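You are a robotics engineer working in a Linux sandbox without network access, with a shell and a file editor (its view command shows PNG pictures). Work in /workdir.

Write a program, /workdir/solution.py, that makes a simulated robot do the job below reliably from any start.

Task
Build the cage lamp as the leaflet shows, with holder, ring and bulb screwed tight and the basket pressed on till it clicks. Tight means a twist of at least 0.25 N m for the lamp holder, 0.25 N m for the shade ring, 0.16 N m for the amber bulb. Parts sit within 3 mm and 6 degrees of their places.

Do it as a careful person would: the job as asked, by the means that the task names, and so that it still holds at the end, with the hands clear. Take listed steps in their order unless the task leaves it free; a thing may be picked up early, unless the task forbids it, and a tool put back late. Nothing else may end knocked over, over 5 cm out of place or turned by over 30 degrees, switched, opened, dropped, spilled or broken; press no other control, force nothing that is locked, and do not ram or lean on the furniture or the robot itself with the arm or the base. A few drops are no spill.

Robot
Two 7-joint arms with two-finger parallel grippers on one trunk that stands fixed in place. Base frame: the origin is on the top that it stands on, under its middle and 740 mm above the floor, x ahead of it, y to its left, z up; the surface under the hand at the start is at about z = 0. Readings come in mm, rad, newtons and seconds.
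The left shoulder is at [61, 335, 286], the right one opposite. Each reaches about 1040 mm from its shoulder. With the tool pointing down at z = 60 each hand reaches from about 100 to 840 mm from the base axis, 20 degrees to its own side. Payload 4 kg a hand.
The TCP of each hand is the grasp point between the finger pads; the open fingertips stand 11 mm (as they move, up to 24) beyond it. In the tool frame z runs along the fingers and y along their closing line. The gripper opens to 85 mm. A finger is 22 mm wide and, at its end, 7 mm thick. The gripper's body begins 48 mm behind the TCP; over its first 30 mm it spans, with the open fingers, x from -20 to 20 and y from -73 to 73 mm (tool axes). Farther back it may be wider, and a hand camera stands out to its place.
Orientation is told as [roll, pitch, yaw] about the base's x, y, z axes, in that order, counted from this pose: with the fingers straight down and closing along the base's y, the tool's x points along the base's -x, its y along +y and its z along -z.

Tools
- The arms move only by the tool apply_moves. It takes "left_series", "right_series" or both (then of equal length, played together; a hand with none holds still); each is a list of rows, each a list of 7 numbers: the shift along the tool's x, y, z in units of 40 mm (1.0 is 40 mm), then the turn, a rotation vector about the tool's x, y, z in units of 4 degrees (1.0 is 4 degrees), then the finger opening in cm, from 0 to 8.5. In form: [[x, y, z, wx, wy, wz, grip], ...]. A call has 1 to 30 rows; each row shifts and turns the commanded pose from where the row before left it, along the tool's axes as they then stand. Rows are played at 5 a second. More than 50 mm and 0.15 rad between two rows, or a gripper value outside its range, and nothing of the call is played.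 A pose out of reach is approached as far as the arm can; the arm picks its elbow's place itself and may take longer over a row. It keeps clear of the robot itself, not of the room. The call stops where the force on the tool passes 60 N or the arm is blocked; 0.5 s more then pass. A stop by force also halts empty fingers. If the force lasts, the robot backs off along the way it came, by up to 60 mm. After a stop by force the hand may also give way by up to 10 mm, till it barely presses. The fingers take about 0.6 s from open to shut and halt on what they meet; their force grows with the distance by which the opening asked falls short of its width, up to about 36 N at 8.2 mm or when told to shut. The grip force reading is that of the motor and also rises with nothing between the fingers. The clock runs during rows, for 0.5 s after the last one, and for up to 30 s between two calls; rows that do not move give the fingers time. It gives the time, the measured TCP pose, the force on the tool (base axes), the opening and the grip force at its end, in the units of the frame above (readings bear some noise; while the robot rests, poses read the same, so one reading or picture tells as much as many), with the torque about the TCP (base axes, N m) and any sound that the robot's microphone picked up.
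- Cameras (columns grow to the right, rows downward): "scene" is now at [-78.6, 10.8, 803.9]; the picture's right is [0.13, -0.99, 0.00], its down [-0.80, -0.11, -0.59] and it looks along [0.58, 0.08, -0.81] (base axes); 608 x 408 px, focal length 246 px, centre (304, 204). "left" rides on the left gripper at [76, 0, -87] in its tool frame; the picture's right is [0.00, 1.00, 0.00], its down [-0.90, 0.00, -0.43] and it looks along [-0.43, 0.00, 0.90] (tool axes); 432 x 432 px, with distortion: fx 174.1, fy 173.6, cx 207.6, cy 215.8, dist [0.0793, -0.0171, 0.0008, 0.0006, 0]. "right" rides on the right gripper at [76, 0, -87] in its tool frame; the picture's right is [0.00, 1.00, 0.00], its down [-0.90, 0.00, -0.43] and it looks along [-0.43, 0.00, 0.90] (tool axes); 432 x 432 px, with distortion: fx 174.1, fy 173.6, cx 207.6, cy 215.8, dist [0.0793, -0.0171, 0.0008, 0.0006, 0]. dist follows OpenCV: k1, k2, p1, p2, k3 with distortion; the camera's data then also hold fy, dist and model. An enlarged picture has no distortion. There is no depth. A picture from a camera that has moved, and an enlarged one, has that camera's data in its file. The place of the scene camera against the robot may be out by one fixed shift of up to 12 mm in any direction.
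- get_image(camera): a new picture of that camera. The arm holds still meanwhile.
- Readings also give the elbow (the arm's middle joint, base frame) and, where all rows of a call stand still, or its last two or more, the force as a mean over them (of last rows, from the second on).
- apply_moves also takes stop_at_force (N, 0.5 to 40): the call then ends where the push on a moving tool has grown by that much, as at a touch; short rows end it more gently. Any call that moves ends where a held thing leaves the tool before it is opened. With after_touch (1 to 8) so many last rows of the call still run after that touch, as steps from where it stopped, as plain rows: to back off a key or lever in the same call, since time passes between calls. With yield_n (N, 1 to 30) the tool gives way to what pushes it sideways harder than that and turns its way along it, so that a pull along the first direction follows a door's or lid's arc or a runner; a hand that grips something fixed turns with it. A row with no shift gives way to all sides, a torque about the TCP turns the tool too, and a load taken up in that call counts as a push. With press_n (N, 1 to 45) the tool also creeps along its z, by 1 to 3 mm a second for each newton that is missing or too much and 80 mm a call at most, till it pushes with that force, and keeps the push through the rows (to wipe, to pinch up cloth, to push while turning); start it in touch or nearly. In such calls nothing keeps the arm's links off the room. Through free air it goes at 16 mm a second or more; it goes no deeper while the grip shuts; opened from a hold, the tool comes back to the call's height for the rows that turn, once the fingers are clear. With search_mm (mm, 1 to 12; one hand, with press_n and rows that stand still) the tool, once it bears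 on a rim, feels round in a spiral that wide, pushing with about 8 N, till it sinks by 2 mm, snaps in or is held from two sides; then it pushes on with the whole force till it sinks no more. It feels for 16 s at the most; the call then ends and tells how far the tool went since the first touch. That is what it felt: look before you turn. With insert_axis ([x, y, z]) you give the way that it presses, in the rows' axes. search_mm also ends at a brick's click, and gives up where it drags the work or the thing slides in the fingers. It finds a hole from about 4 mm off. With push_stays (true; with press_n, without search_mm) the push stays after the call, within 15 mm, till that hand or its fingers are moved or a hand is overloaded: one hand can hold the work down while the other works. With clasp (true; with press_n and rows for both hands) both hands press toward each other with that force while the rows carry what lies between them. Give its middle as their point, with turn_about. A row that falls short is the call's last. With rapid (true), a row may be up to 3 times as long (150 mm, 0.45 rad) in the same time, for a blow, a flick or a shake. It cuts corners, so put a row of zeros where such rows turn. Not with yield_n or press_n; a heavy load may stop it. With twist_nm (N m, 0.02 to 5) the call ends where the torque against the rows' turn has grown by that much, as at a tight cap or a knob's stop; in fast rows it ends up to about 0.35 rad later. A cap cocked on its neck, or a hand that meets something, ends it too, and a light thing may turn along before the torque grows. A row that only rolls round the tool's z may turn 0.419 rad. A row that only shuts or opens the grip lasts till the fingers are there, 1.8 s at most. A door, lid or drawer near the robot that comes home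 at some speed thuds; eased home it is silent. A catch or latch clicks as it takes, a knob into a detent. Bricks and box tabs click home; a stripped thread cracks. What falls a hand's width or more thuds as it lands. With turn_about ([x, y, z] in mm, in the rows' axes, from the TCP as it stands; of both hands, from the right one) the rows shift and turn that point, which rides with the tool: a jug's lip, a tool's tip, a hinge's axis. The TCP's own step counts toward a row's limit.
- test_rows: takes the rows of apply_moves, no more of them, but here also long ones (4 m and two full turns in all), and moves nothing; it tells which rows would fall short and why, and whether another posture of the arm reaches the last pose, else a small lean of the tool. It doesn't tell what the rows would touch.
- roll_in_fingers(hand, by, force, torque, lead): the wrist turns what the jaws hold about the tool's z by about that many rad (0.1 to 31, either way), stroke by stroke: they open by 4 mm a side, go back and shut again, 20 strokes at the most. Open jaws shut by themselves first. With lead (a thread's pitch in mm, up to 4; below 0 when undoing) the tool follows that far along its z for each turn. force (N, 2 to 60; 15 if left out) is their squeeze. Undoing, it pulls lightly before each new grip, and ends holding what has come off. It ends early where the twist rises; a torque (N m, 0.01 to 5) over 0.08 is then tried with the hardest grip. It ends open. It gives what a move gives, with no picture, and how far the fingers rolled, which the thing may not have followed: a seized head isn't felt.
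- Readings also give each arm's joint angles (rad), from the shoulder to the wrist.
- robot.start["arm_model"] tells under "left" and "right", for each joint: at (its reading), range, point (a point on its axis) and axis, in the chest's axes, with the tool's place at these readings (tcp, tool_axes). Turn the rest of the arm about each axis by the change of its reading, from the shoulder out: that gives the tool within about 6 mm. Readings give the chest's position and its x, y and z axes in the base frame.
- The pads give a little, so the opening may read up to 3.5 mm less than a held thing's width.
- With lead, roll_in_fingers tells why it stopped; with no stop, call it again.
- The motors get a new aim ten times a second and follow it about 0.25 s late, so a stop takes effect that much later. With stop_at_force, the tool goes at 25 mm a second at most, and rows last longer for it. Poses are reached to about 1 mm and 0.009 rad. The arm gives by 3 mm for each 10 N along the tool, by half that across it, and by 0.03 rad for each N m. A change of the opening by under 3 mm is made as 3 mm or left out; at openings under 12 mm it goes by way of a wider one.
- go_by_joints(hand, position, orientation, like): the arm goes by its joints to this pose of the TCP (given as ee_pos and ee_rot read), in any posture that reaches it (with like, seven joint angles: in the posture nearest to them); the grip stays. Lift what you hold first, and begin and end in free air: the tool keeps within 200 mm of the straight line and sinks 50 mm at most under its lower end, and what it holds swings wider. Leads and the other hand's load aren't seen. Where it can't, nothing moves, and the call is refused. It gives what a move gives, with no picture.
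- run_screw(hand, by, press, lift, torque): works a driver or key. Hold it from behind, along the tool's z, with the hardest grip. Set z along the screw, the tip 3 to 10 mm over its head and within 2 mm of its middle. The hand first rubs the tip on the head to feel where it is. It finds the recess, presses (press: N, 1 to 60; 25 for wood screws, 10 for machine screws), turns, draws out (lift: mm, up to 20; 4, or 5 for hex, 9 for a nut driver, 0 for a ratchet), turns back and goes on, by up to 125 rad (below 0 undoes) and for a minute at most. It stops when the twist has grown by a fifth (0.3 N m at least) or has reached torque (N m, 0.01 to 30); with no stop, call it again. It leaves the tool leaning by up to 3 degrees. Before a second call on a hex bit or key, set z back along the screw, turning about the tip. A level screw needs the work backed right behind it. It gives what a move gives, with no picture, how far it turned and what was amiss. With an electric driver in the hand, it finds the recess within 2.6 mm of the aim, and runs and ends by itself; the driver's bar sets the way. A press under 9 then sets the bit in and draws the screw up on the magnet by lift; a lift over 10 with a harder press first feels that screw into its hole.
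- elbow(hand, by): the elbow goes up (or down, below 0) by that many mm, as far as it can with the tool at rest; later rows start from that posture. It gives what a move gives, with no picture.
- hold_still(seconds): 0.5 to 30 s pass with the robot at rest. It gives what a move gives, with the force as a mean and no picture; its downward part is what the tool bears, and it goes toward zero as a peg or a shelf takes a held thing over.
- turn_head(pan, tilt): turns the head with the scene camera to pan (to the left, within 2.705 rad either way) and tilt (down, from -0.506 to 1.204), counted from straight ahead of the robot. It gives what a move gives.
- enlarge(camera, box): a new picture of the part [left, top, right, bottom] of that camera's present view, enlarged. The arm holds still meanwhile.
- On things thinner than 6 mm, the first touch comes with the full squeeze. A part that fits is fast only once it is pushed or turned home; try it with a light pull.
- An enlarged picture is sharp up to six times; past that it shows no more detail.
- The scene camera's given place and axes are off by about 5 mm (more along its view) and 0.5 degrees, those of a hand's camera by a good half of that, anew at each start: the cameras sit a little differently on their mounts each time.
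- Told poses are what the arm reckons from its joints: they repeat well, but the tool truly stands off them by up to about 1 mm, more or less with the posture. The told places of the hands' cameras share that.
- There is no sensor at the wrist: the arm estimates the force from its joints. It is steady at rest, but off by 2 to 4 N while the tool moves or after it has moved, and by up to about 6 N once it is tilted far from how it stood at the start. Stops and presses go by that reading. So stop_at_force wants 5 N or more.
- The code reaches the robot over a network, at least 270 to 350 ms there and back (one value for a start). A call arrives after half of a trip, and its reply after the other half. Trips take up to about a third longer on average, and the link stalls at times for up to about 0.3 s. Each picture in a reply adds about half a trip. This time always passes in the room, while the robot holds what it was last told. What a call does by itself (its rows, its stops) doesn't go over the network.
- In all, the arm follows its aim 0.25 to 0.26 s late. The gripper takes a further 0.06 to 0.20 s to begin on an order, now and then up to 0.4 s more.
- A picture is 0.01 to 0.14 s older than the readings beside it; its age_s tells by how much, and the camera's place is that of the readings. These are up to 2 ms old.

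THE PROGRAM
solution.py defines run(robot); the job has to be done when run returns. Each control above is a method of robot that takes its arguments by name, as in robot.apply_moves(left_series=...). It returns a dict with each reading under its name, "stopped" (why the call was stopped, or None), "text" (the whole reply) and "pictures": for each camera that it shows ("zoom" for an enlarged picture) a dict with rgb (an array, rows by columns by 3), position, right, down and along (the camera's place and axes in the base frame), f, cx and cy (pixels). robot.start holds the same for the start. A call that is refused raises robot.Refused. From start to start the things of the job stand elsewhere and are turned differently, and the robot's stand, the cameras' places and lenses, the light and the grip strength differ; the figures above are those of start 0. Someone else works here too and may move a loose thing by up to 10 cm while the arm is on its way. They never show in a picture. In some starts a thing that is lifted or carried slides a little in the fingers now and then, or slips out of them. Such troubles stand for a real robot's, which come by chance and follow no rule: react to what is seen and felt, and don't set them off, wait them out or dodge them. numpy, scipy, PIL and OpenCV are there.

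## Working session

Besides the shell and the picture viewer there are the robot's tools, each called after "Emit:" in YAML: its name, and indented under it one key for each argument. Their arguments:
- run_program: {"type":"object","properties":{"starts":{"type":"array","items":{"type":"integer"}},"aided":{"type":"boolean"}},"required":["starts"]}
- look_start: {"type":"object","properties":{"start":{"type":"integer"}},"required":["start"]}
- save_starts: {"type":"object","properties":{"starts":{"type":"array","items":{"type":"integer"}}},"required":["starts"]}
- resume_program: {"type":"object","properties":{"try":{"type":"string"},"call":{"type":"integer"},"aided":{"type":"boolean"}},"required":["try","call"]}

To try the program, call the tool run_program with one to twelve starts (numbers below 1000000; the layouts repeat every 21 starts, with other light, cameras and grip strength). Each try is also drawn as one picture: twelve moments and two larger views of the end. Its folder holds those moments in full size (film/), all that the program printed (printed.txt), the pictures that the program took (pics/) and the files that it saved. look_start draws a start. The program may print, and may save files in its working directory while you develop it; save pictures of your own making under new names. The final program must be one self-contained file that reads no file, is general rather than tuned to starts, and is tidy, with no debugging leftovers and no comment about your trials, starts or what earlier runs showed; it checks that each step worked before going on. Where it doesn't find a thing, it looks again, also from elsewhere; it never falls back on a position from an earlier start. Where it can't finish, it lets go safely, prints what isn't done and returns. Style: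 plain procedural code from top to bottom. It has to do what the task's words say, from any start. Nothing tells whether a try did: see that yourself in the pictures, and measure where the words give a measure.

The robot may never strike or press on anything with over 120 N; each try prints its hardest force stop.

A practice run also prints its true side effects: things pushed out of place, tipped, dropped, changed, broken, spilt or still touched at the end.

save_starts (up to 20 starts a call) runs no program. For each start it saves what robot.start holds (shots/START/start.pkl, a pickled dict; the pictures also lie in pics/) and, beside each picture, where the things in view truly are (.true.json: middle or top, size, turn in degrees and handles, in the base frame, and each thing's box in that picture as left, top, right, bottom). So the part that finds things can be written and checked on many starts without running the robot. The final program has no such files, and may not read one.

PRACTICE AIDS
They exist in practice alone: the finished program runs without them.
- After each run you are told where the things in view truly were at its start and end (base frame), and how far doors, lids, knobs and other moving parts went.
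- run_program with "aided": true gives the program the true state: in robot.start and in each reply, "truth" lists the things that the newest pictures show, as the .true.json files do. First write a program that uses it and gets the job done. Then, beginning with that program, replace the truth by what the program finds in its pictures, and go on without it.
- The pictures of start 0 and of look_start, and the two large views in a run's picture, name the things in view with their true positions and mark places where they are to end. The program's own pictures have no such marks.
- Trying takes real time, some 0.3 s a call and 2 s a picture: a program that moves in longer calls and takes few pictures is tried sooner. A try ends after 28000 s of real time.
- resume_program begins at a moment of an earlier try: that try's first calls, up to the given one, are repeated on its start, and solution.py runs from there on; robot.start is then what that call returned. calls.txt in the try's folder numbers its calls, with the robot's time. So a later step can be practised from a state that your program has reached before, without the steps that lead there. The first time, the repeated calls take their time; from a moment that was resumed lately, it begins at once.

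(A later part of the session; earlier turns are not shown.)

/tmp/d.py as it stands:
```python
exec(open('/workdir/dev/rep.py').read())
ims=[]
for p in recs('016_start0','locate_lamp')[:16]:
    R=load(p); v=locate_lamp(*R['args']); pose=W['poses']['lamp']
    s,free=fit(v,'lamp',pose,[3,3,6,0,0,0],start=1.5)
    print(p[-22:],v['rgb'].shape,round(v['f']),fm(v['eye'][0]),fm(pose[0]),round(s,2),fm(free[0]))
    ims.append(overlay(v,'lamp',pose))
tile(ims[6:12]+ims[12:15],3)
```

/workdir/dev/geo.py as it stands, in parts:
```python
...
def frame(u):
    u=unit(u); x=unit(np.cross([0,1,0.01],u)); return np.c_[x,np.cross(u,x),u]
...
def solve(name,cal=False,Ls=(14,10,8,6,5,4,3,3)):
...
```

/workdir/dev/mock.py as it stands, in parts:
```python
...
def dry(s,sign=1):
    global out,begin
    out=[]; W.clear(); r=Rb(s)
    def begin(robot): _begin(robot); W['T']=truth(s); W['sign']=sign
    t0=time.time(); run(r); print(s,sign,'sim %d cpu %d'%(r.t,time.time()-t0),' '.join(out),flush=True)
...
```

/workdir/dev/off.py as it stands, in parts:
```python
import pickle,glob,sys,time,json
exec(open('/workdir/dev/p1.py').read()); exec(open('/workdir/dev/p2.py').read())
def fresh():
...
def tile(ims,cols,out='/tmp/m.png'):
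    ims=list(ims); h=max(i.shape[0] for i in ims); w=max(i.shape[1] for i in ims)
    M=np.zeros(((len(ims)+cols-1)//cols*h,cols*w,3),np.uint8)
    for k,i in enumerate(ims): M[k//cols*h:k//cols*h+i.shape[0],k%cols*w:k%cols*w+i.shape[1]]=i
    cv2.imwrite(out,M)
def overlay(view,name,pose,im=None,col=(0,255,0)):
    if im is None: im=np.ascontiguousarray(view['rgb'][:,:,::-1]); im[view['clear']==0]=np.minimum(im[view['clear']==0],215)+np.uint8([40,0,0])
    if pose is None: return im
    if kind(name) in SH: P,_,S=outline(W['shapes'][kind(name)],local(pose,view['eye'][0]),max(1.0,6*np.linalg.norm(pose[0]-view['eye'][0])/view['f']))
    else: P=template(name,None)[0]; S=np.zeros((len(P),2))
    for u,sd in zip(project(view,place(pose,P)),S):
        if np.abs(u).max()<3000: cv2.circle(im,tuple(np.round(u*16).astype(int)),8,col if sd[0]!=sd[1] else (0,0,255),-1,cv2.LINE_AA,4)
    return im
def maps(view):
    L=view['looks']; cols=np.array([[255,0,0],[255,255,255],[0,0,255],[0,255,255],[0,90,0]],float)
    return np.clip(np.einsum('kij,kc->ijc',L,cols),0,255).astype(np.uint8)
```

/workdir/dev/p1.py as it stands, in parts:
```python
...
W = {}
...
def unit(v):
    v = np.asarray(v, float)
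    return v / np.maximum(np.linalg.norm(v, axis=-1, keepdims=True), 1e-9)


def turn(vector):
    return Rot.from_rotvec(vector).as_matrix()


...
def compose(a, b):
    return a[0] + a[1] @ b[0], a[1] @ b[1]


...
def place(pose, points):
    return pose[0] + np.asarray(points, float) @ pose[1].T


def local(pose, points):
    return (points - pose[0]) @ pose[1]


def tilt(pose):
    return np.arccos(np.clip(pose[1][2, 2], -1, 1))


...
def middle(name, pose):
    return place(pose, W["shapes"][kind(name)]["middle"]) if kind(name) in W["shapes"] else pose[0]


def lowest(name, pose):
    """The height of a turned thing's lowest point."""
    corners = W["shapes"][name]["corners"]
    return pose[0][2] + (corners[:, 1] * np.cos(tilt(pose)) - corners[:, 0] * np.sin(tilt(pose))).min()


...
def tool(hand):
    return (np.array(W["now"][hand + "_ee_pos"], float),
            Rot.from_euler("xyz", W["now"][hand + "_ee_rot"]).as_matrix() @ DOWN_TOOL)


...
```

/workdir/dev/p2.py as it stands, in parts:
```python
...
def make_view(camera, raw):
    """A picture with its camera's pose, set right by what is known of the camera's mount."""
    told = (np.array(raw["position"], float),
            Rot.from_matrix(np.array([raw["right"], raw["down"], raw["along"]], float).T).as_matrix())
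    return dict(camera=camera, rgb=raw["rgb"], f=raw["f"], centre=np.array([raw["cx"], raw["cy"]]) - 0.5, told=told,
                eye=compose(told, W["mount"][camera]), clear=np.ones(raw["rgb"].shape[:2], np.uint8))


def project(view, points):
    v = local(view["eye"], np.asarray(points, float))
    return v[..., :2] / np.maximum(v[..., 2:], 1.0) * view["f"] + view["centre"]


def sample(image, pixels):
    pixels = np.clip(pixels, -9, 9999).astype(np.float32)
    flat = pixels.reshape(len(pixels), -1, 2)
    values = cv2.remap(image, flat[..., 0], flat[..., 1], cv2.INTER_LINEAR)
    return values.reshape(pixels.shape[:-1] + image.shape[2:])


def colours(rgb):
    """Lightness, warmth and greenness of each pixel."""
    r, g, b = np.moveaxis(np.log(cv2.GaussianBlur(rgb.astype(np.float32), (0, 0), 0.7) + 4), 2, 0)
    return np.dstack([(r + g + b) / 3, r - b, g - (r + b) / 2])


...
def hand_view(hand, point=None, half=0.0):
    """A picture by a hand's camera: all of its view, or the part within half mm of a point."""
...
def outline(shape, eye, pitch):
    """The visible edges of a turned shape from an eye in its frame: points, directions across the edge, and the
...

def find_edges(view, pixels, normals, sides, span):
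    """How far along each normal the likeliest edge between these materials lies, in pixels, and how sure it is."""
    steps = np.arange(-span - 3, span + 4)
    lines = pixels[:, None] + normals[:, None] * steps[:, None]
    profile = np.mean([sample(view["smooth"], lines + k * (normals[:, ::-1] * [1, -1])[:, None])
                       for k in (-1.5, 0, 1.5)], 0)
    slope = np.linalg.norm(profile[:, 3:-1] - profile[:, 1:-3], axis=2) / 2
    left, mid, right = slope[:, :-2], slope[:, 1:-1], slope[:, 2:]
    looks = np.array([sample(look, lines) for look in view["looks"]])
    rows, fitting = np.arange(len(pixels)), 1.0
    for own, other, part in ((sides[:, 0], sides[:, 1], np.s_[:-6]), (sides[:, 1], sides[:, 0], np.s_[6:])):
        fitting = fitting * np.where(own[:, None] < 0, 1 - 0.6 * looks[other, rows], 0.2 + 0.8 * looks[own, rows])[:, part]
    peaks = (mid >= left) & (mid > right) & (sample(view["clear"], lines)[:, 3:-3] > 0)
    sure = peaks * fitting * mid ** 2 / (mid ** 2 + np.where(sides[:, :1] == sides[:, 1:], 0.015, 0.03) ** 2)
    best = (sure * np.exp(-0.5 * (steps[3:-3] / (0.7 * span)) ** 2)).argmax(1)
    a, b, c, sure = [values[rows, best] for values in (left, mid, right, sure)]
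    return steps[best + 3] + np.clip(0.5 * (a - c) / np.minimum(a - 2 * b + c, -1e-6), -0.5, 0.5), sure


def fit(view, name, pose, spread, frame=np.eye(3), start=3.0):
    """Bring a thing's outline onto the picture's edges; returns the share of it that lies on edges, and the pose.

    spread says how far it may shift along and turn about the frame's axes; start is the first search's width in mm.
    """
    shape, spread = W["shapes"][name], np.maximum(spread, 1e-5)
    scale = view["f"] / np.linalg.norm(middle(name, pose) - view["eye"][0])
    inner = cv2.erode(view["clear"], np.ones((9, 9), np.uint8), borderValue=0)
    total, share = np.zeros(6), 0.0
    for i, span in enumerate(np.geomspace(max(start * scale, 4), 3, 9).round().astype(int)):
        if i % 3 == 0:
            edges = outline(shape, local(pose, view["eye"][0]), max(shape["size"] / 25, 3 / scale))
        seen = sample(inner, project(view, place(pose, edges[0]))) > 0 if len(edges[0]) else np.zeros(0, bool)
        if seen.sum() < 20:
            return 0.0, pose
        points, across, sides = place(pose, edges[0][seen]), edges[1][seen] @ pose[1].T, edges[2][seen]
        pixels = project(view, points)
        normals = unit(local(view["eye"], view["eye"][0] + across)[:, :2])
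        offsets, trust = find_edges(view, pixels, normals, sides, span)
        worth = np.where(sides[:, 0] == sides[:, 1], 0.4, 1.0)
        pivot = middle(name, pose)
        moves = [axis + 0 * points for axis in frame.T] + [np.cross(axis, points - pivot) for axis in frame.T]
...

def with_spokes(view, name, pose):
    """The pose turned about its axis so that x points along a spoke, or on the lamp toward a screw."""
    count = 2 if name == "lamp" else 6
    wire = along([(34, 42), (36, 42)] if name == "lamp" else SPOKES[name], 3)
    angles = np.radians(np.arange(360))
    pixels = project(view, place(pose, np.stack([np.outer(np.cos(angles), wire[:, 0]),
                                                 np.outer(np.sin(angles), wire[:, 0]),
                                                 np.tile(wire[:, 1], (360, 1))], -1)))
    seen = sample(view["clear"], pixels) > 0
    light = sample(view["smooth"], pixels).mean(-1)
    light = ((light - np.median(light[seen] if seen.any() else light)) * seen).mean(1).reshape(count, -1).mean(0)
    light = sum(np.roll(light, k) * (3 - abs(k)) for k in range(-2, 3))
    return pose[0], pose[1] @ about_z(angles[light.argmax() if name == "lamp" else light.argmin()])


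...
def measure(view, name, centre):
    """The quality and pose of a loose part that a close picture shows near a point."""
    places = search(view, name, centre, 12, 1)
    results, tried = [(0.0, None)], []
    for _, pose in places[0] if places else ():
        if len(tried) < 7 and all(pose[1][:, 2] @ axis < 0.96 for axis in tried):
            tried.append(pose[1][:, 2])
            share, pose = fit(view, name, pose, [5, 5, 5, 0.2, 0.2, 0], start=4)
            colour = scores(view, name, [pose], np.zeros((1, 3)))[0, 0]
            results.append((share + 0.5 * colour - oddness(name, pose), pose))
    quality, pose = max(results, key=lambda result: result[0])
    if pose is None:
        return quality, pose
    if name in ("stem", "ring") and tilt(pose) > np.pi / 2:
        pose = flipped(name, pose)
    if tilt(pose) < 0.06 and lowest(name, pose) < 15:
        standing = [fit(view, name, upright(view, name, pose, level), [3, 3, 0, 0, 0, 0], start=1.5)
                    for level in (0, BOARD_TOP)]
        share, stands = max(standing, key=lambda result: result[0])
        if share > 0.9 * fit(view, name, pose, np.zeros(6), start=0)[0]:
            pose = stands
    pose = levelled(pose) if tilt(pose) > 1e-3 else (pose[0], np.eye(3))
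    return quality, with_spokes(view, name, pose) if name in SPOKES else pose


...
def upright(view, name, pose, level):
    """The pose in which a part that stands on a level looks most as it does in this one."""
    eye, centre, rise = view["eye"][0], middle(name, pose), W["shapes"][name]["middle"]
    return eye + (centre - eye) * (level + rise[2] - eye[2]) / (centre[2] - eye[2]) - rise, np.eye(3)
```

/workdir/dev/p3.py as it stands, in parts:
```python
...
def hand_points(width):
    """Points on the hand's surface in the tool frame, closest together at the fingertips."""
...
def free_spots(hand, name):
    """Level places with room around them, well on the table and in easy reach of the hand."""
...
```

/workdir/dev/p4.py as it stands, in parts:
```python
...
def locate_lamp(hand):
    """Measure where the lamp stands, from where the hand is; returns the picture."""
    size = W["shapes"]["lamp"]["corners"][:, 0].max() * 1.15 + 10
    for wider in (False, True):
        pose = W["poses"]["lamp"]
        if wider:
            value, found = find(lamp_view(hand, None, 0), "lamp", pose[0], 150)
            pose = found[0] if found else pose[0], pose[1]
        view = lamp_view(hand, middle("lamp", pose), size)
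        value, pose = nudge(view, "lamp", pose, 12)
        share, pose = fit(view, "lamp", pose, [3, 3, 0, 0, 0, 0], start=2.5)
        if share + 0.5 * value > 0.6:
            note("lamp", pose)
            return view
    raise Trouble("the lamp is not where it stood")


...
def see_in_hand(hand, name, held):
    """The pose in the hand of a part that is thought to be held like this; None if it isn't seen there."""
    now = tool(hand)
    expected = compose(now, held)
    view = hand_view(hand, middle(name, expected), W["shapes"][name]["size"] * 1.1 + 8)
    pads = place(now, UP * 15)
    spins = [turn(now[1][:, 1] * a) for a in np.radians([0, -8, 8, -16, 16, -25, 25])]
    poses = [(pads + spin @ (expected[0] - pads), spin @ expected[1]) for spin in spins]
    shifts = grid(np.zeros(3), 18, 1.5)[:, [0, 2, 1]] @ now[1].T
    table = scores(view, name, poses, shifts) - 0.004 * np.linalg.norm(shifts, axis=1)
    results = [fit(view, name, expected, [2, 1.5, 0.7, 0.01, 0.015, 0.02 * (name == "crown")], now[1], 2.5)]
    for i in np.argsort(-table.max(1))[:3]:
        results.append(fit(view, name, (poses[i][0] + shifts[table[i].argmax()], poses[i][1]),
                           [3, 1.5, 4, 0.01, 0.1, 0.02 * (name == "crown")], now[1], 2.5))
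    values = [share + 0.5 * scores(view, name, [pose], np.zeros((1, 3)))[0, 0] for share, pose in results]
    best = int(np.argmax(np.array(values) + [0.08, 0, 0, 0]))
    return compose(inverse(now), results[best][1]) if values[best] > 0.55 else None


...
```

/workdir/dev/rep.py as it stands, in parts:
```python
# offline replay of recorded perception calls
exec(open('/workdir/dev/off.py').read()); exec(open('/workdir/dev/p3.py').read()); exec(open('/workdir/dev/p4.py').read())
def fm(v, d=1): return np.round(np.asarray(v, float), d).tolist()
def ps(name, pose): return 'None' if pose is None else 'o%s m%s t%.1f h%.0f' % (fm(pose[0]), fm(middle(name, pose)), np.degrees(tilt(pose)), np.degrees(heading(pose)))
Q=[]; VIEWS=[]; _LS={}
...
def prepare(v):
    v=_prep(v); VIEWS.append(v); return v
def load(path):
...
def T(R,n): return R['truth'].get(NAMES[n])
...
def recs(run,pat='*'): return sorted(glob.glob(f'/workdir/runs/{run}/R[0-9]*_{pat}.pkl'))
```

View /tmp/m.png

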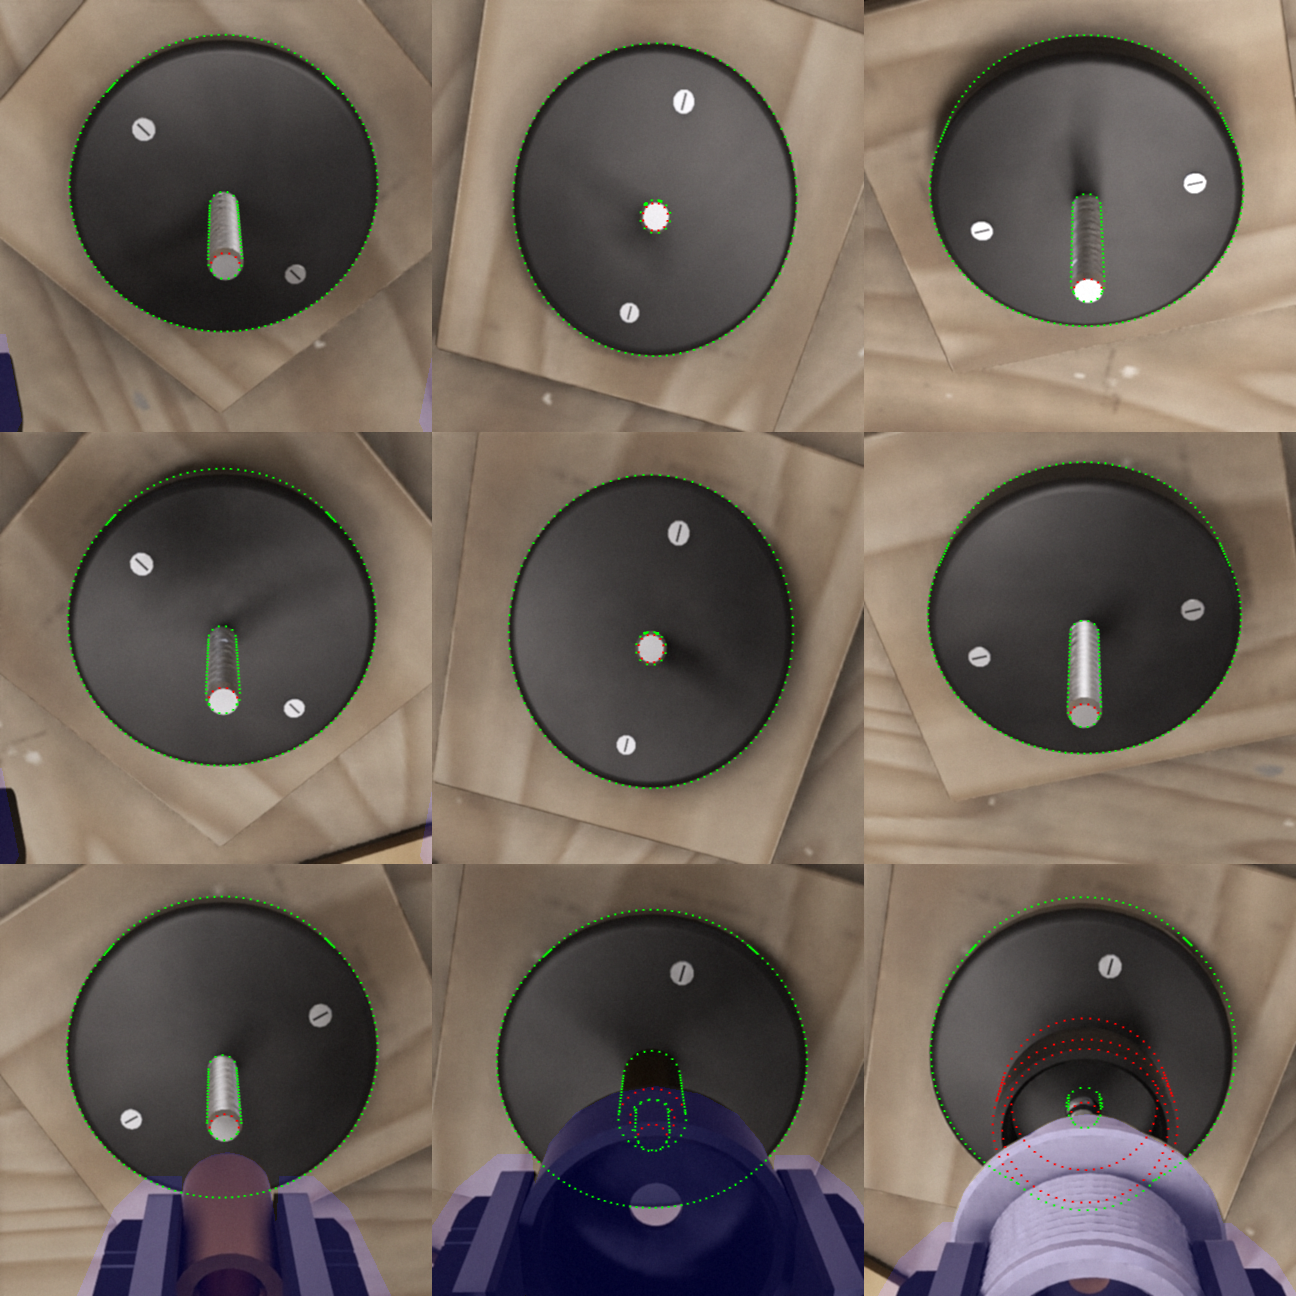

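```bash
cd /workdir; python3 - <<'EOF'
s=open('dev/p2.py').read()
a=s.index('def find_edges'); b=s.index('def with_spokes')
s=s[:a]+'''def find_edges(view, pixels, normals, sides, span):
    """For each pixel within span along each normal: where an edge lies there, and how well it suits the materials."""
    steps = np.arange(-span - 3, span + 4)
    lines = pixels[:, None] + normals[:, None] * steps[:, None]
    profile = np.mean([sample(view["smooth"], lines + k * (normals[:, ::-1] * [1, -1])[:, None])
                       for k in (-1.5, 0, 1.5)], 0)
    slope = np.linalg.norm(profile[:, 3:-1] - profile[:, 1:-3], axis=2) / 2
    left, mid, right = slope[:, :-2], slope[:, 1:-1], slope[:, 2:]
    sure = (mid >= left) * (mid > right) * (sample(view["clear"], lines)[:, 3:-3] > 0)
    sure = sure * mid ** 2 / (mid ** 2 + np.where(sides[:, :1] == sides[:, 1:], 0.015, 0.03) ** 2)
    looks, rows = np.array([sample(look, lines) for look in view["looks"]]), np.arange(len(pixels))
    for own, other, part in ((sides[:, 0], sides[:, 1], np.s_[:-6]), (sides[:, 1], sides[:, 0], np.s_[6:])):
        sure *= np.where(own[:, None] < 0, 1 - 0.6 * looks[other, rows], 0.2 + 0.8 * looks[own, rows])[:, part]
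    return steps[3:-3] + np.clip(0.5 * (left - right) / np.minimum(left - 2 * mid + right, -1e-6), -0.5, 0.5), sure


def fit(view, name, pose, spread, frame=np.eye(3), reach=5.0):
    """Bring a thing's outline onto the picture's edges; returns the share of it that lies on edges, and the pose.

    spread says how far it may shift along and turn about the frame's axes; edges are sought within reach mm.
    """
    shape, spread = W["shapes"][name], np.maximum(spread, 1e-5)
    scale = view["f"] / np.linalg.norm(middle(name, pose) - view["eye"][0])
    inner = cv2.erode(view["clear"], np.ones((9, 9), np.uint8), borderValue=0)
    total, share, fine = np.zeros(6), 0.0, max(1.2, 0.35 * scale)
    for span, count in ((int(reach * scale) + 4, 80), (int(scale) + 5, 20), (4, 1)):
        points, across, sides = outline(shape, local(pose, view["eye"][0]), max(shape["size"] / 22, 4 / scale))
        seen = sample(inner, project(view, place(pose, points))) > 0 if len(points) else np.zeros(0, bool)
        if seen.sum() < 20:
            return 0.0, pose
        points, across, sides = place(pose, points[seen]), across[seen] @ pose[1].T, sides[seen]
        pixels, pivot, rows = project(view, points), middle(name, pose), np.arange(len(points))
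        normals = unit((across @ view["eye"][1])[:, :2])
        where, sure = find_edges(view, pixels, normals, sides, span)
        worth = np.where(sides[:, 0] == sides[:, 1], 0.4, 1.0)
        moves = [axis + 0 * points for axis in frame.T] + [np.cross(axis, points - pivot) for axis in frame.T]
        slopes = np.array([((project(view, points + 0.001 * m) - pixels) * normals).sum(1) * 1000 for m in moves]).T
        steps = np.random.default_rng(0).normal(size=(count, 6)) * np.minimum(spread, 0.2 * span / (slopes.std(0) + 1e-6))
        steps[0], ticks = 0, np.arange(-span, span + 1)
        for width in np.geomspace(max(span / 6, fine), fine, 3):
            nearest = (sure[:, None] * np.exp(-0.5 * ((ticks[:, None] - ticks) / width) ** 2)).argmax(2)
            for _ in range(3):
                shifts = steps @ slopes.T
                picks = nearest[rows, np.clip(shifts.round().astype(int) + span, 0, 2 * span)]
                offsets = where[rows, picks]
                near = np.exp(-0.5 * ((offsets - shifts) / width) ** 2)
                weighed = slopes.T * (worth * sure[rows, picks] * near / 3)[:, None]
                steps = np.linalg.solve(weighed @ slopes + np.diag(spread ** -2.0),
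                                        weighed @ offsets[..., None] - (total / spread ** 2)[:, None])[..., 0]
        shares = (np.sqrt(sure[rows, picks]) * near) @ worth / worth.sum()
        best = np.argmax(shares - 0.006 * (((total + steps) / spread) ** 2).sum(1))
        share, step, total = shares[best], steps[best], total + steps[best]
        spin = turn(frame @ step[3:])
        pose = pivot + frame @ step[:3] + spin @ (pose[0] - pivot), spin @ pose[1]
    return share, pose


'''+s[b:]
s=s.replace('0.2, 0.2, 0], start=4)','0.2, 0.2, 0], reach=7)')
s=s.replace('''    if tilt(pose) < 0.06 and lowest(name, pose) < 15:
        standing = [fit(view, name, upright(view, name, pose, level), [3, 3, 0, 0, 0, 0], start=1.5)
''','''    if tilt(pose) < 0.4 and lowest(name, pose) < 20:
        standing = [fit(view, name, upright(view, name, pose, level), [3, 3, 0, 0, 0, 0], reach=3)
''').replace('np.zeros(6), start=0)','np.zeros(6), reach=0)')
open('dev/p2.py','w').write(s)
s=open('dev/p4.py').read()
s=s.replace('[3, 3, 0, 0, 0, 0], start=2.5)','[4, 4, 0, 0, 0, 0], reach=7)').replace('start=1.5','reach=3').replace('now[1], 2.5)','now[1])')
open('dev/p4.py','w').write(s)
EOF
sed -i 's/start=1.5/reach=3/' /tmp/d.py; time python3 /tmp/d.py
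cat > /tmp/e.py <<'EOF'
exec(open('/workdir/dev/rep.py').read())
ims=[]
for p in recs('016_start0')[13:31]:
    R=load(p); fn=R['fn']; a=R['args']; t0=time.time()
    try: o=globals()[fn](*a)
    except Trouble as e: print(p[-22:],e); continue
    if fn=='locate': n=a[1]; pose=W['poses'][n]
    elif fn=='see_in_hand': n=a[1]; pose=o and compose(tool(a[0]),o)
    elif fn=='see_on_lamp': n=a[1]; pose=o[1]
    else: continue
    print(p.split('/')[-1],n,ps(n,pose),T(R,n)['centre'],T(R,n)['tilt'],pose and round(fit(VIEWS[-1],n,pose,np.zeros(6),reach=0)[0],2),'%.1fs'%(time.time()-t0))
    ims.append(cv2.resize(overlay(VIEWS[-1],n,pose),(360,360),interpolation=cv2.INTER_AREA))
tile(ims,5)
EOF
python3 /tmp/e.py
```

```text
0/R002_locate_lamp.pkl (432, 432, 3) 592 [384.0, 37.5, 239.3] [459.1, 25.2, -0.0] 0.87 [461.8, 24.8, -3.8]
0/R003_locate_lamp.pkl (432, 432, 3) 690 [456.1, 21.8, 328.7] [459.1, 25.7, -0.0] 0.89 [458.5, 24.8, -4.6]
0/R004_locate_lamp.pkl (432, 432, 3) 714 [506.9, -90.9, 258.5] [456.8, 22.6, -0.0] 0.81 [456.3, 23.5, -4.4]
0/R005_locate_lamp.pkl (432, 432, 3) 592 [536.0, 10.8, 239.0] [460.3, 20.2, -0.0] 0.81 [457.5, 20.5, -3.9]
0/R006_locate_lamp.pkl (432, 432, 3) 690 [465.9, 26.2, 328.7] [460.3, 21.1, -0.0] 0.71 [461.0, 20.2, -4.7]
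0/R007_locate_lamp.pkl (432, 432, 3) 714 [413.9, 138.5, 259.0] [461.6, 25.0, -0.0] 0.78 [462.9, 21.3, -4.4]
0/R008_locate_lamp.pkl (432, 432, 3) 592 [437.3, -49.0, 238.9] [458.9, 23.8, 0.0] 0.89 [458.9, 23.7, 0.3]
0/R009_locate_lamp.pkl (432, 432, 3) 677 [463.7, 18.5, 328.9] [459.1, 22.1, -0.0] 0.72 [459.2, 22.0, -0.7]
0/R010_locate_lamp.pkl (432, 432, 3) 714 [583.1, 47.5, 257.9] [459.5, 19.9, -0.0] 0.72 [459.1, 19.8, -0.6]
0/R011_locate_lamp.pkl (432, 432, 3) 592 [484.9, 93.3, 238.7] [461.7, 20.6, -0.0] 0.7 [461.7, 20.6, -0.0]
0/R012_locate_lamp.pkl (432, 432, 3) 678 [457.9, 26.9, 328.6] [461.4, 22.7, -0.0] 0.65 [461.3, 22.7, -0.7]
0/R013_locate_lamp.pkl (432, 432, 3) 714 [339.5, -1.0, 259.3] [461.3, 25.0, -0.0] 0.88 [461.4, 25.0, -0.1]
0/R018_locate_lamp.pkl (432, 432, 3) 621 [384.6, 24.8, 248.0] [460.8, 22.2, -0.0] 0.82 [460.8, 22.2, -0.4]
0/R024_locate_lamp.pkl (432, 432, 3) 592 [412.5, 75.6, 237.8] [460.8, 22.0, -0.0] 0.66 [460.8, 21.9, -0.7]
0/R030_locate_lamp.pkl (432, 432, 3) 688 [408.6, 79.5, 279.9] [460.6, 22.0, -0.0] 0.6 [460.6, 21.9, -0.9]
R014_locate.pkl stem o[648.2, -128.8, 9.0] m[648.2, -128.8, 27.0] t0.0 h0 [647.0, -128.0, 27.0] 0 0.75 1.1s
R015_see_in_hand.pkl stem o[648.3, -129.0, 9.8] m[648.4, -128.9, 27.8] t0.4 h135 [647.0, -128.0, 27.0] 0 0.85 0.1s
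R016_see_in_hand.pkl stem o[648.4, -128.3, 70.2] m[648.5, -128.3, 88.2] t0.2 h135 [647.0, -128.0, 88.0] 0 0.88 0.1s
R017_see_in_hand.pkl stem o[460.0, 22.3, 125.5] m[460.0, 22.3, 143.5] t0.1 h176 [459.0, 22.0, 143.0] 0 0.87 0.1s
R019_see_on_lamp.pkl stem o[460.1, 23.1, 43.3] m[460.1, 23.1, 61.3] t0.2 h116 [459.0, 23.0, 60.0] 0 0.64 0.1s
R020_locate.pkl cup o[630.6, -212.1, 9.0] m[630.6, -212.1, 20.5] t0.0 h0 [630.0, -211.0, 21.0] 0 0.67 1.0s
R021_see_in_hand.pkl cup o[630.8, -212.2, 9.9] m[630.8, -212.2, 21.4] t0.2 h107 [630.0, -211.0, 21.0] 0 0.63 0.2s
R022_see_in_hand.pkl cup o[631.4, -212.3, 69.8] m[631.4, -212.3, 81.3] t0.1 h107 [630.0, -211.0, 81.0] 0 0.69 0.2s
R023_see_in_hand.pkl cup o[459.3, 24.5, 125.5] m[459.2, 24.5, 137.0] t0.4 h131 [458.0, 25.0, 136.0] 5 0.6 0.2s
R025_see_on_lamp.pkl cup o[461.1, 21.7, 78.9] m[461.2, 21.8, 90.4] t0.3 h116 [460.0, 22.0, 90.0] 0 0.62 0.2s
R026_locate.pkl holder o[644.3, -328.4, 11.2] m[644.2, -328.5, 39.4] t0.3 h-135 [644.0, -328.0, 38.0] 0 0.55 1.4s
R027_see_in_hand.pkl holder None [644.0, -328.0, 38.0] 0 None 0.2s
R028_see_in_hand.pkl holder None [644.0, -328.0, 98.0] 0 None 0.2s
R029_see_in_hand.pkl holder o[460.0, 23.4, 136.5] m[460.0, 23.4, 164.7] t0.1 h131 [459.0, 24.0, 163.0] 0 0.45 0.2s
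0/R031_see_on_lamp.pkl the lamp is not where it stood
real	0m1.563s
user	0m1.558s
sys	0m0.132s
```

View /tmp/m.png

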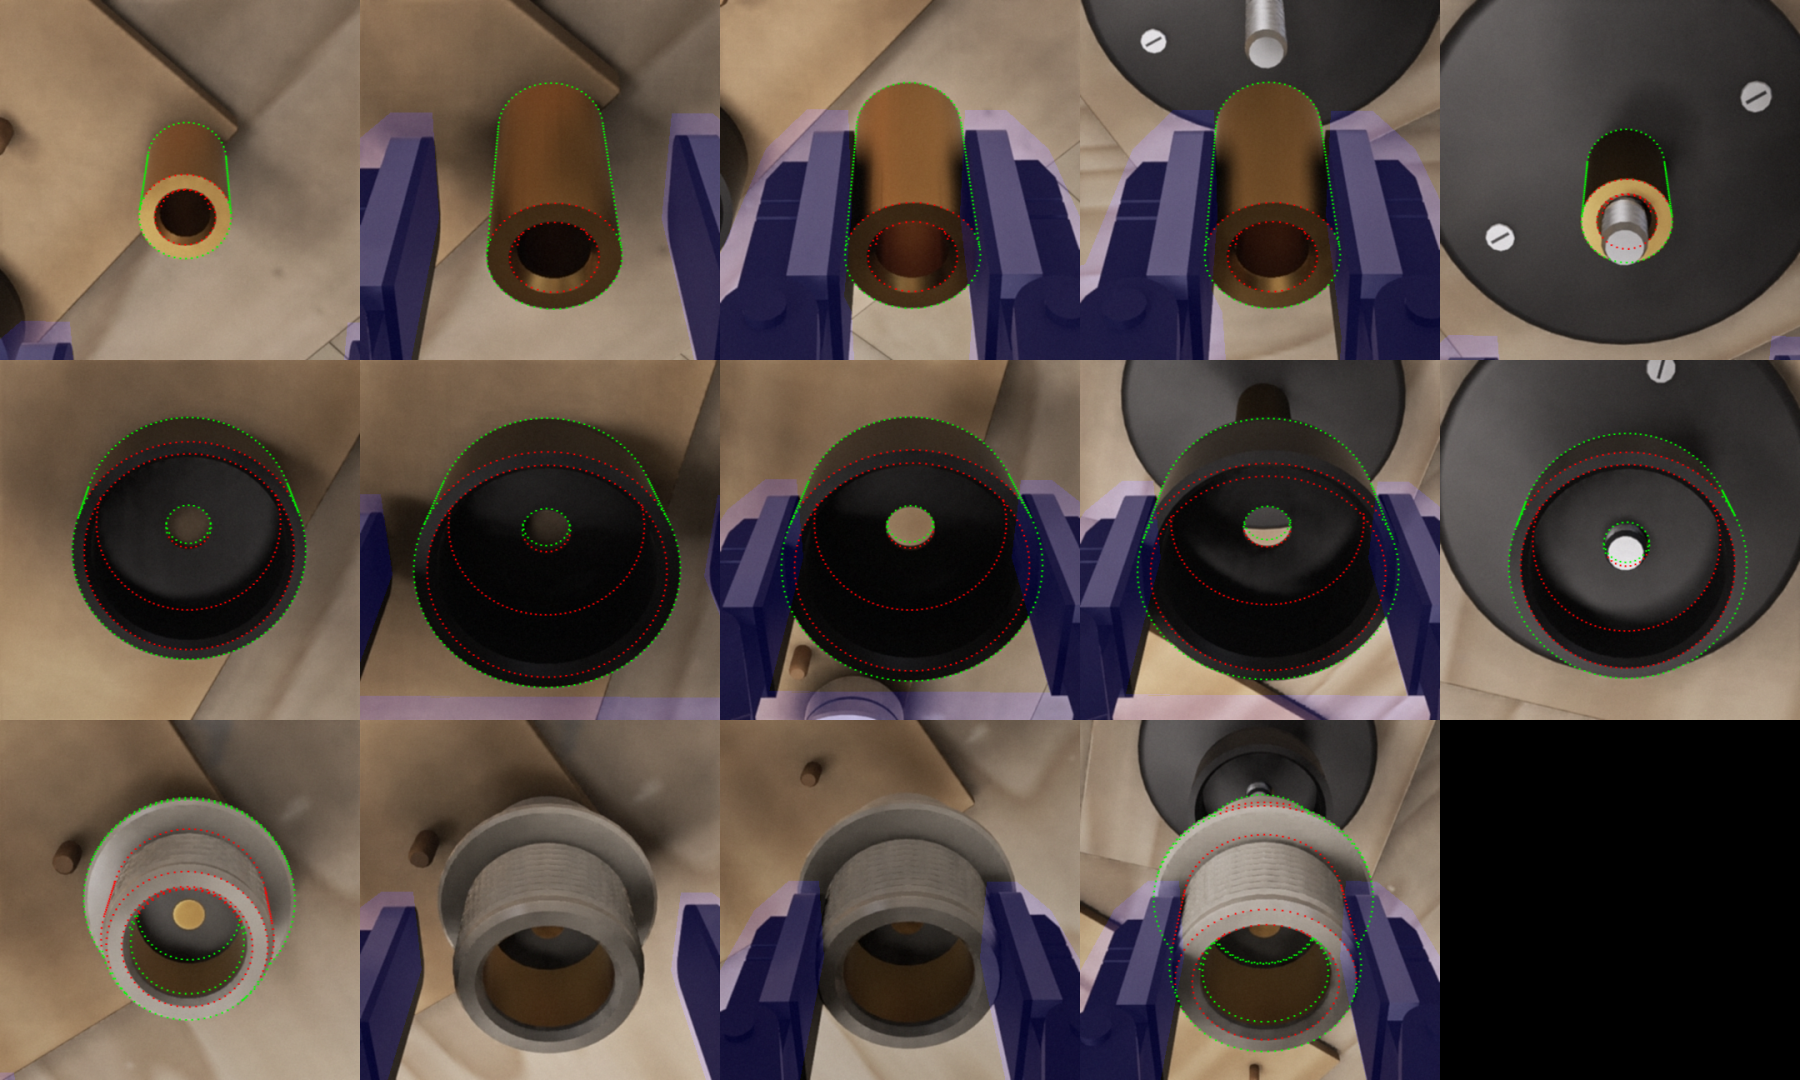

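```bash
cd /workdir; cat > /tmp/d.py <<'EOF'
__name__='x'
exec(open('/workdir/dev/mock.py').read())
_pr=plan_rest
def plan_rest(hand,name,held):
    o=_pr(hand,name,held)
    if o is None:
        print({n:p[0].round().tolist() for n,p in W['poses'].items()})
        print(held[0].round(1),held[1].round(2),free_spots(hand,name))
        print(local(held,hand_points(54))[:,2].min(),local(held,hand_points(64))[:,2].min())
        raise SystemExit
    return o
dry(int(sys.argv[1]))
EOF
export OMP_NUM_THREADS=1 OPENBLAS_NUM_THREADS=1; python3 /tmp/d.py 12 & python3 /tmp/d.py 19; wait
```

```text
{'lamp': [538.0, 1.0, 0.0], 'leaflet': [259.0, 204.0, 0.0], 'stem board': [339.0, -170.0, 0.0], '1 peg': [477.0, -195.0, 9.0], '2 peg': [427.0, -244.0, 9.0], '3 peg': [371.0, -301.0, 9.0], 'bulb board': [715.0, 211.0, 0.0], 'nest': [843.0, 168.0, 9.0], 'bulb': [889.0, 187.0, 23.0], 'basket': [734.0, 312.0, 9.0]}
[ 2.3 -0.  22.2] [[ 0.97  0.   -0.26]
 [ 0.   -1.   -0.  ]
 [-0.26  0.   -0.97]] [array([ 370., -120.,    9.]), array([ 310., -160.,    9.]), array([330., -60.,   9.]), array([370.,  40.,   0.]), array([410., 100.,   0.])]
-0.6131746016645311 1.6464319454303111
{'lamp': [529.0, -73.0, 0.0], 'leaflet': [189.0, 1.0, 0.0], 'stem board': [498.0, -357.0, 0.0], '1 peg': [616.0, -281.0, 9.0], '2 peg': [613.0, -351.0, 9.0], '3 peg': [610.0, -431.0, 9.0], 'bulb board': [511.0, 202.0, 0.0], 'nest': [632.0, 262.0, 9.0], 'bulb': [578.0, 334.0, 32.0], 'basket': [437.0, 288.0, 9.0]}
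[ 2.3 -0.  22.2] [[ 0.97 -0.   -0.26]
 [-0.   -1.    0.  ]
 [-0.26 -0.   -0.97]] [array([610., 120.,   9.]), array([530., 120.,   9.]), array([390.,  20.,   0.]), array([570., 180.,   9.]), array([370., -60.,   0.])]
-0.6086298150955074 1.6510264242722192
```

```bash
cd /workdir; cat > /tmp/e.py <<'EOF'
exec(open('/workdir/dev/rep.py').read())
ims=[]
for k in (13,14,18,19,20,25,26,27,28,30):
    R=load(recs('016_start0')[k])
    c=R['calls'][-1]; Q[:]=[c]; v=hand_view(R['args'][0])
    im=v['rgb'][:,:,::-1]; L=colours(v['rgb'])-W['table'][v['camera']]
    ims+= [cv2.resize(x,(300,300),interpolation=cv2.INTER_AREA) for x in (im,maps(v),np.dstack([np.clip(128+L[...,1]*400,0,255)]*3).astype(np.uint8))]
tile(ims,6)
EOF
python3 /tmp/e.py
```

```text
(no output)
```

View /tmp/m.png

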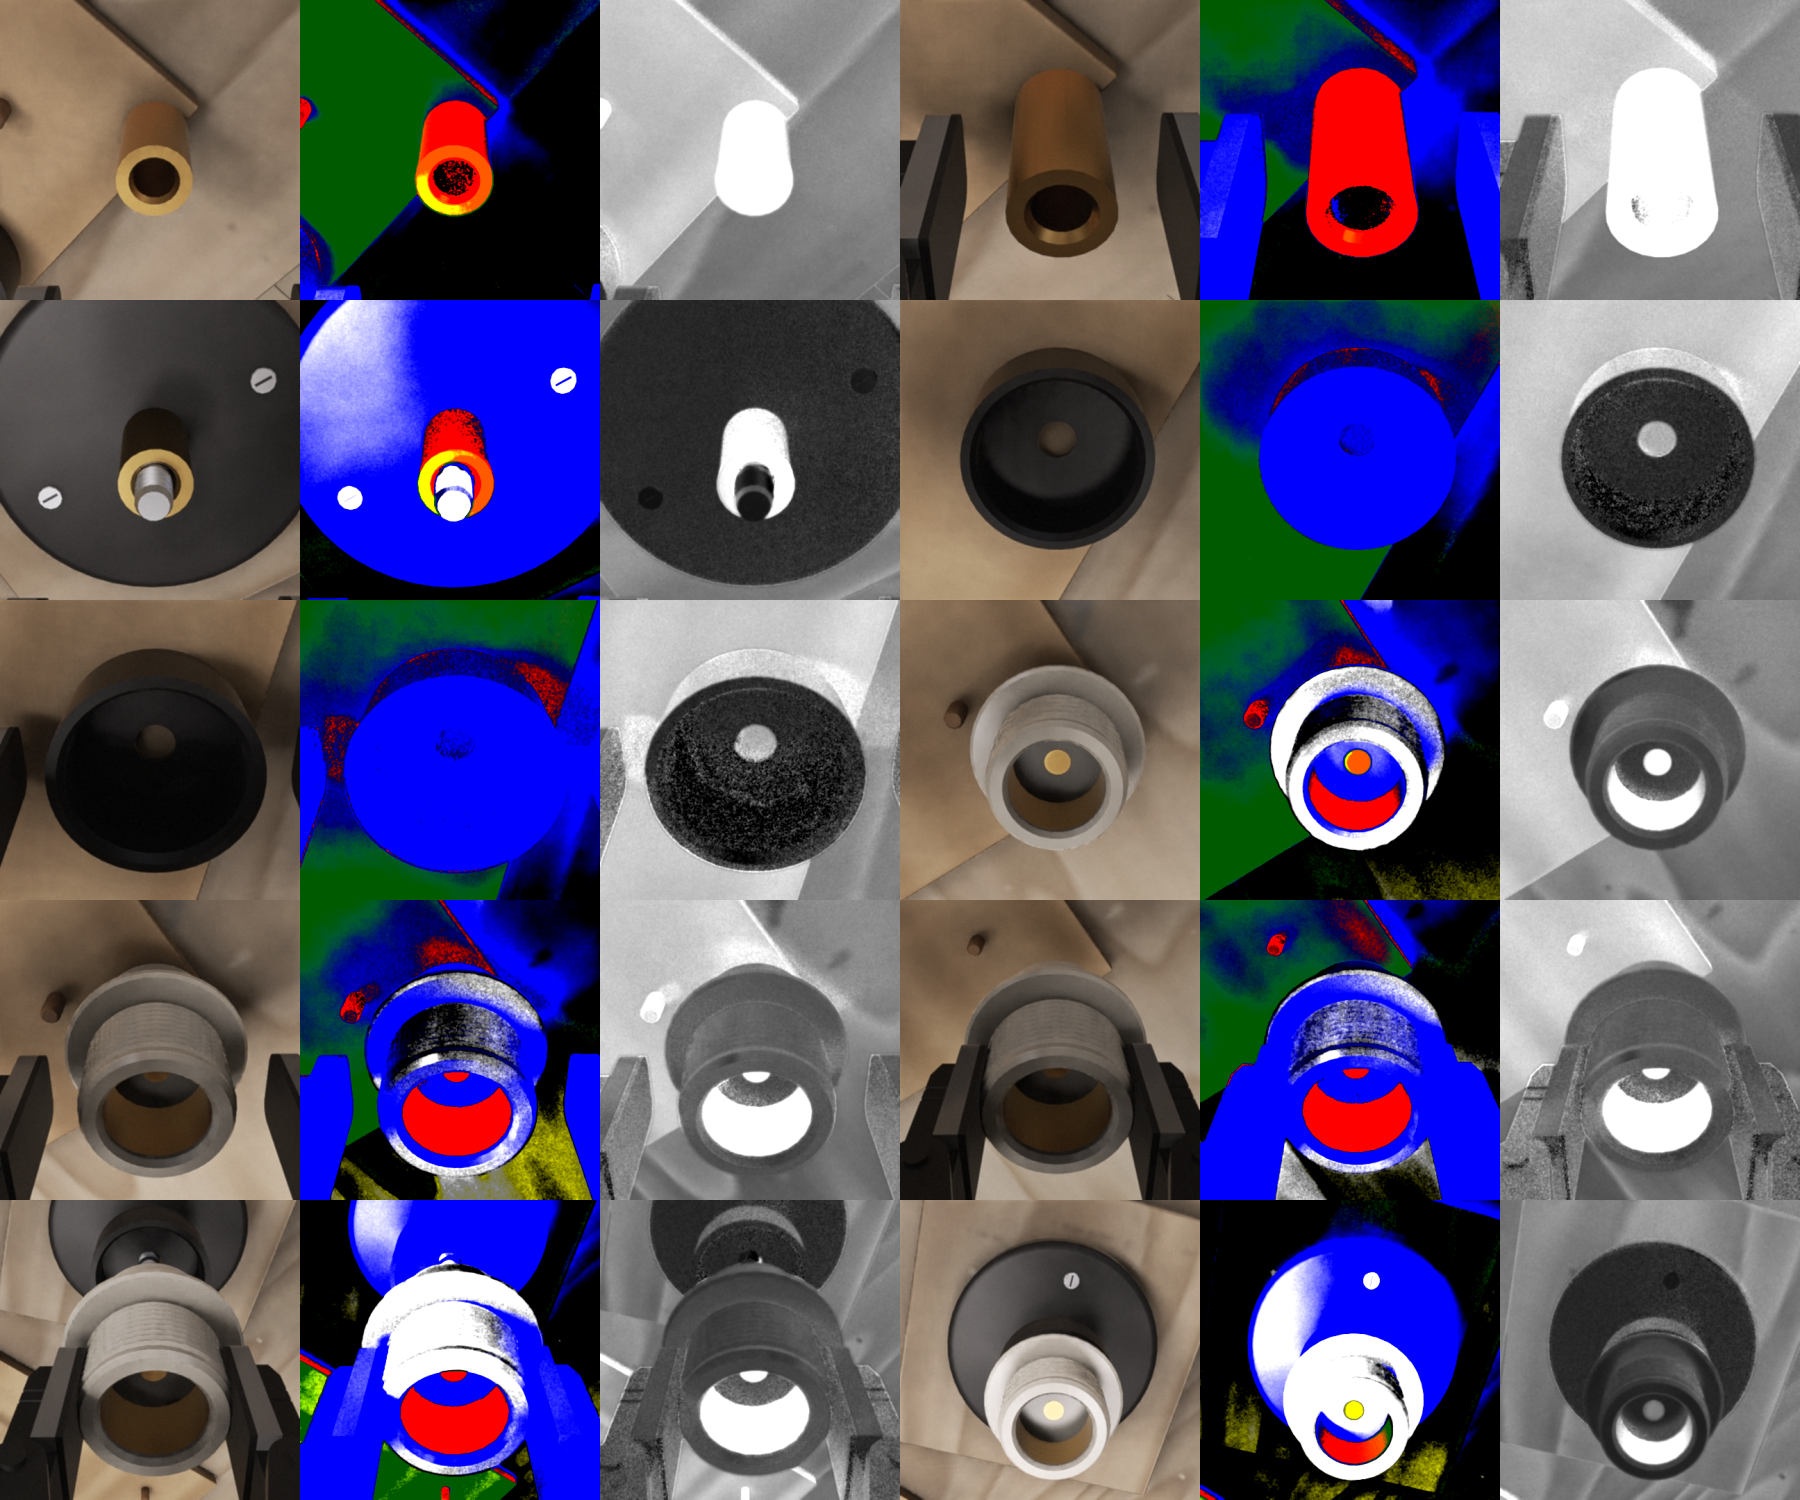

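```bash
cd /workdir; ls runs/009_start0/*.pkl | xargs -n1 basename | tr '\n' ' '; cat > /tmp/e.py <<'EOF'
exec(open('/workdir/dev/rep.py').read())
R=load(recs('016_start0')[20]); ims=[]; print(W['table'])
for p in sorted(glob.glob('/workdir/runs/009_start0/*bulb*.pkl'))[:6]:
    z=pickle.load(open(p,'rb')); v=prepare(make_view(z['camera'],z))
    im=v['rgb'][:,:,::-1]; L=colours(v['rgb'])-W['table'][v['camera']]
    g=lambda x:np.dstack([np.clip(128+x,0,255)]*3).astype(np.uint8)
    ims+= [cv2.resize(x,(280,280),interpolation=cv2.INTER_AREA) for x in (im,maps(v),g(L[...,0]*150),g(L[...,1]*400),g(L[...,2]*1200),g((L[...,2]-.2*L[...,1])*1500))]
tile(ims,6)
EOF
python3 /tmp/e.py
```

```text
base_-170_20.pkl base_-90_35.pkl base_-90_60.pkl base_0_5.pkl base_90_35.pkl base_90_60.pkl basket_-30_55.pkl basket_-90_65.pkl basket_0_5.pkl basket_90_30.pkl bulb_-90_50.pkl bulb_90_35.pkl crown_-170_20.pkl crown_-90_45.pkl crown_0_5.pkl crown_90_60.pkl cup_-90_40.pkl hand1.pkl hand2.pkl holder_-90_40.pkl holder_0_50.pkl holder_90_55.pkl ring_90_35.pkl stem_-90_40.pkl {'scene': array([5.057437  , 0.2568759 , 0.02564516], dtype=float32), 'left': array([4.9299345 , 0.2873632 , 0.02401752], dtype=float32), 'right': array([4.910523  , 0.2784981 , 0.01192105], dtype=float32)}
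```

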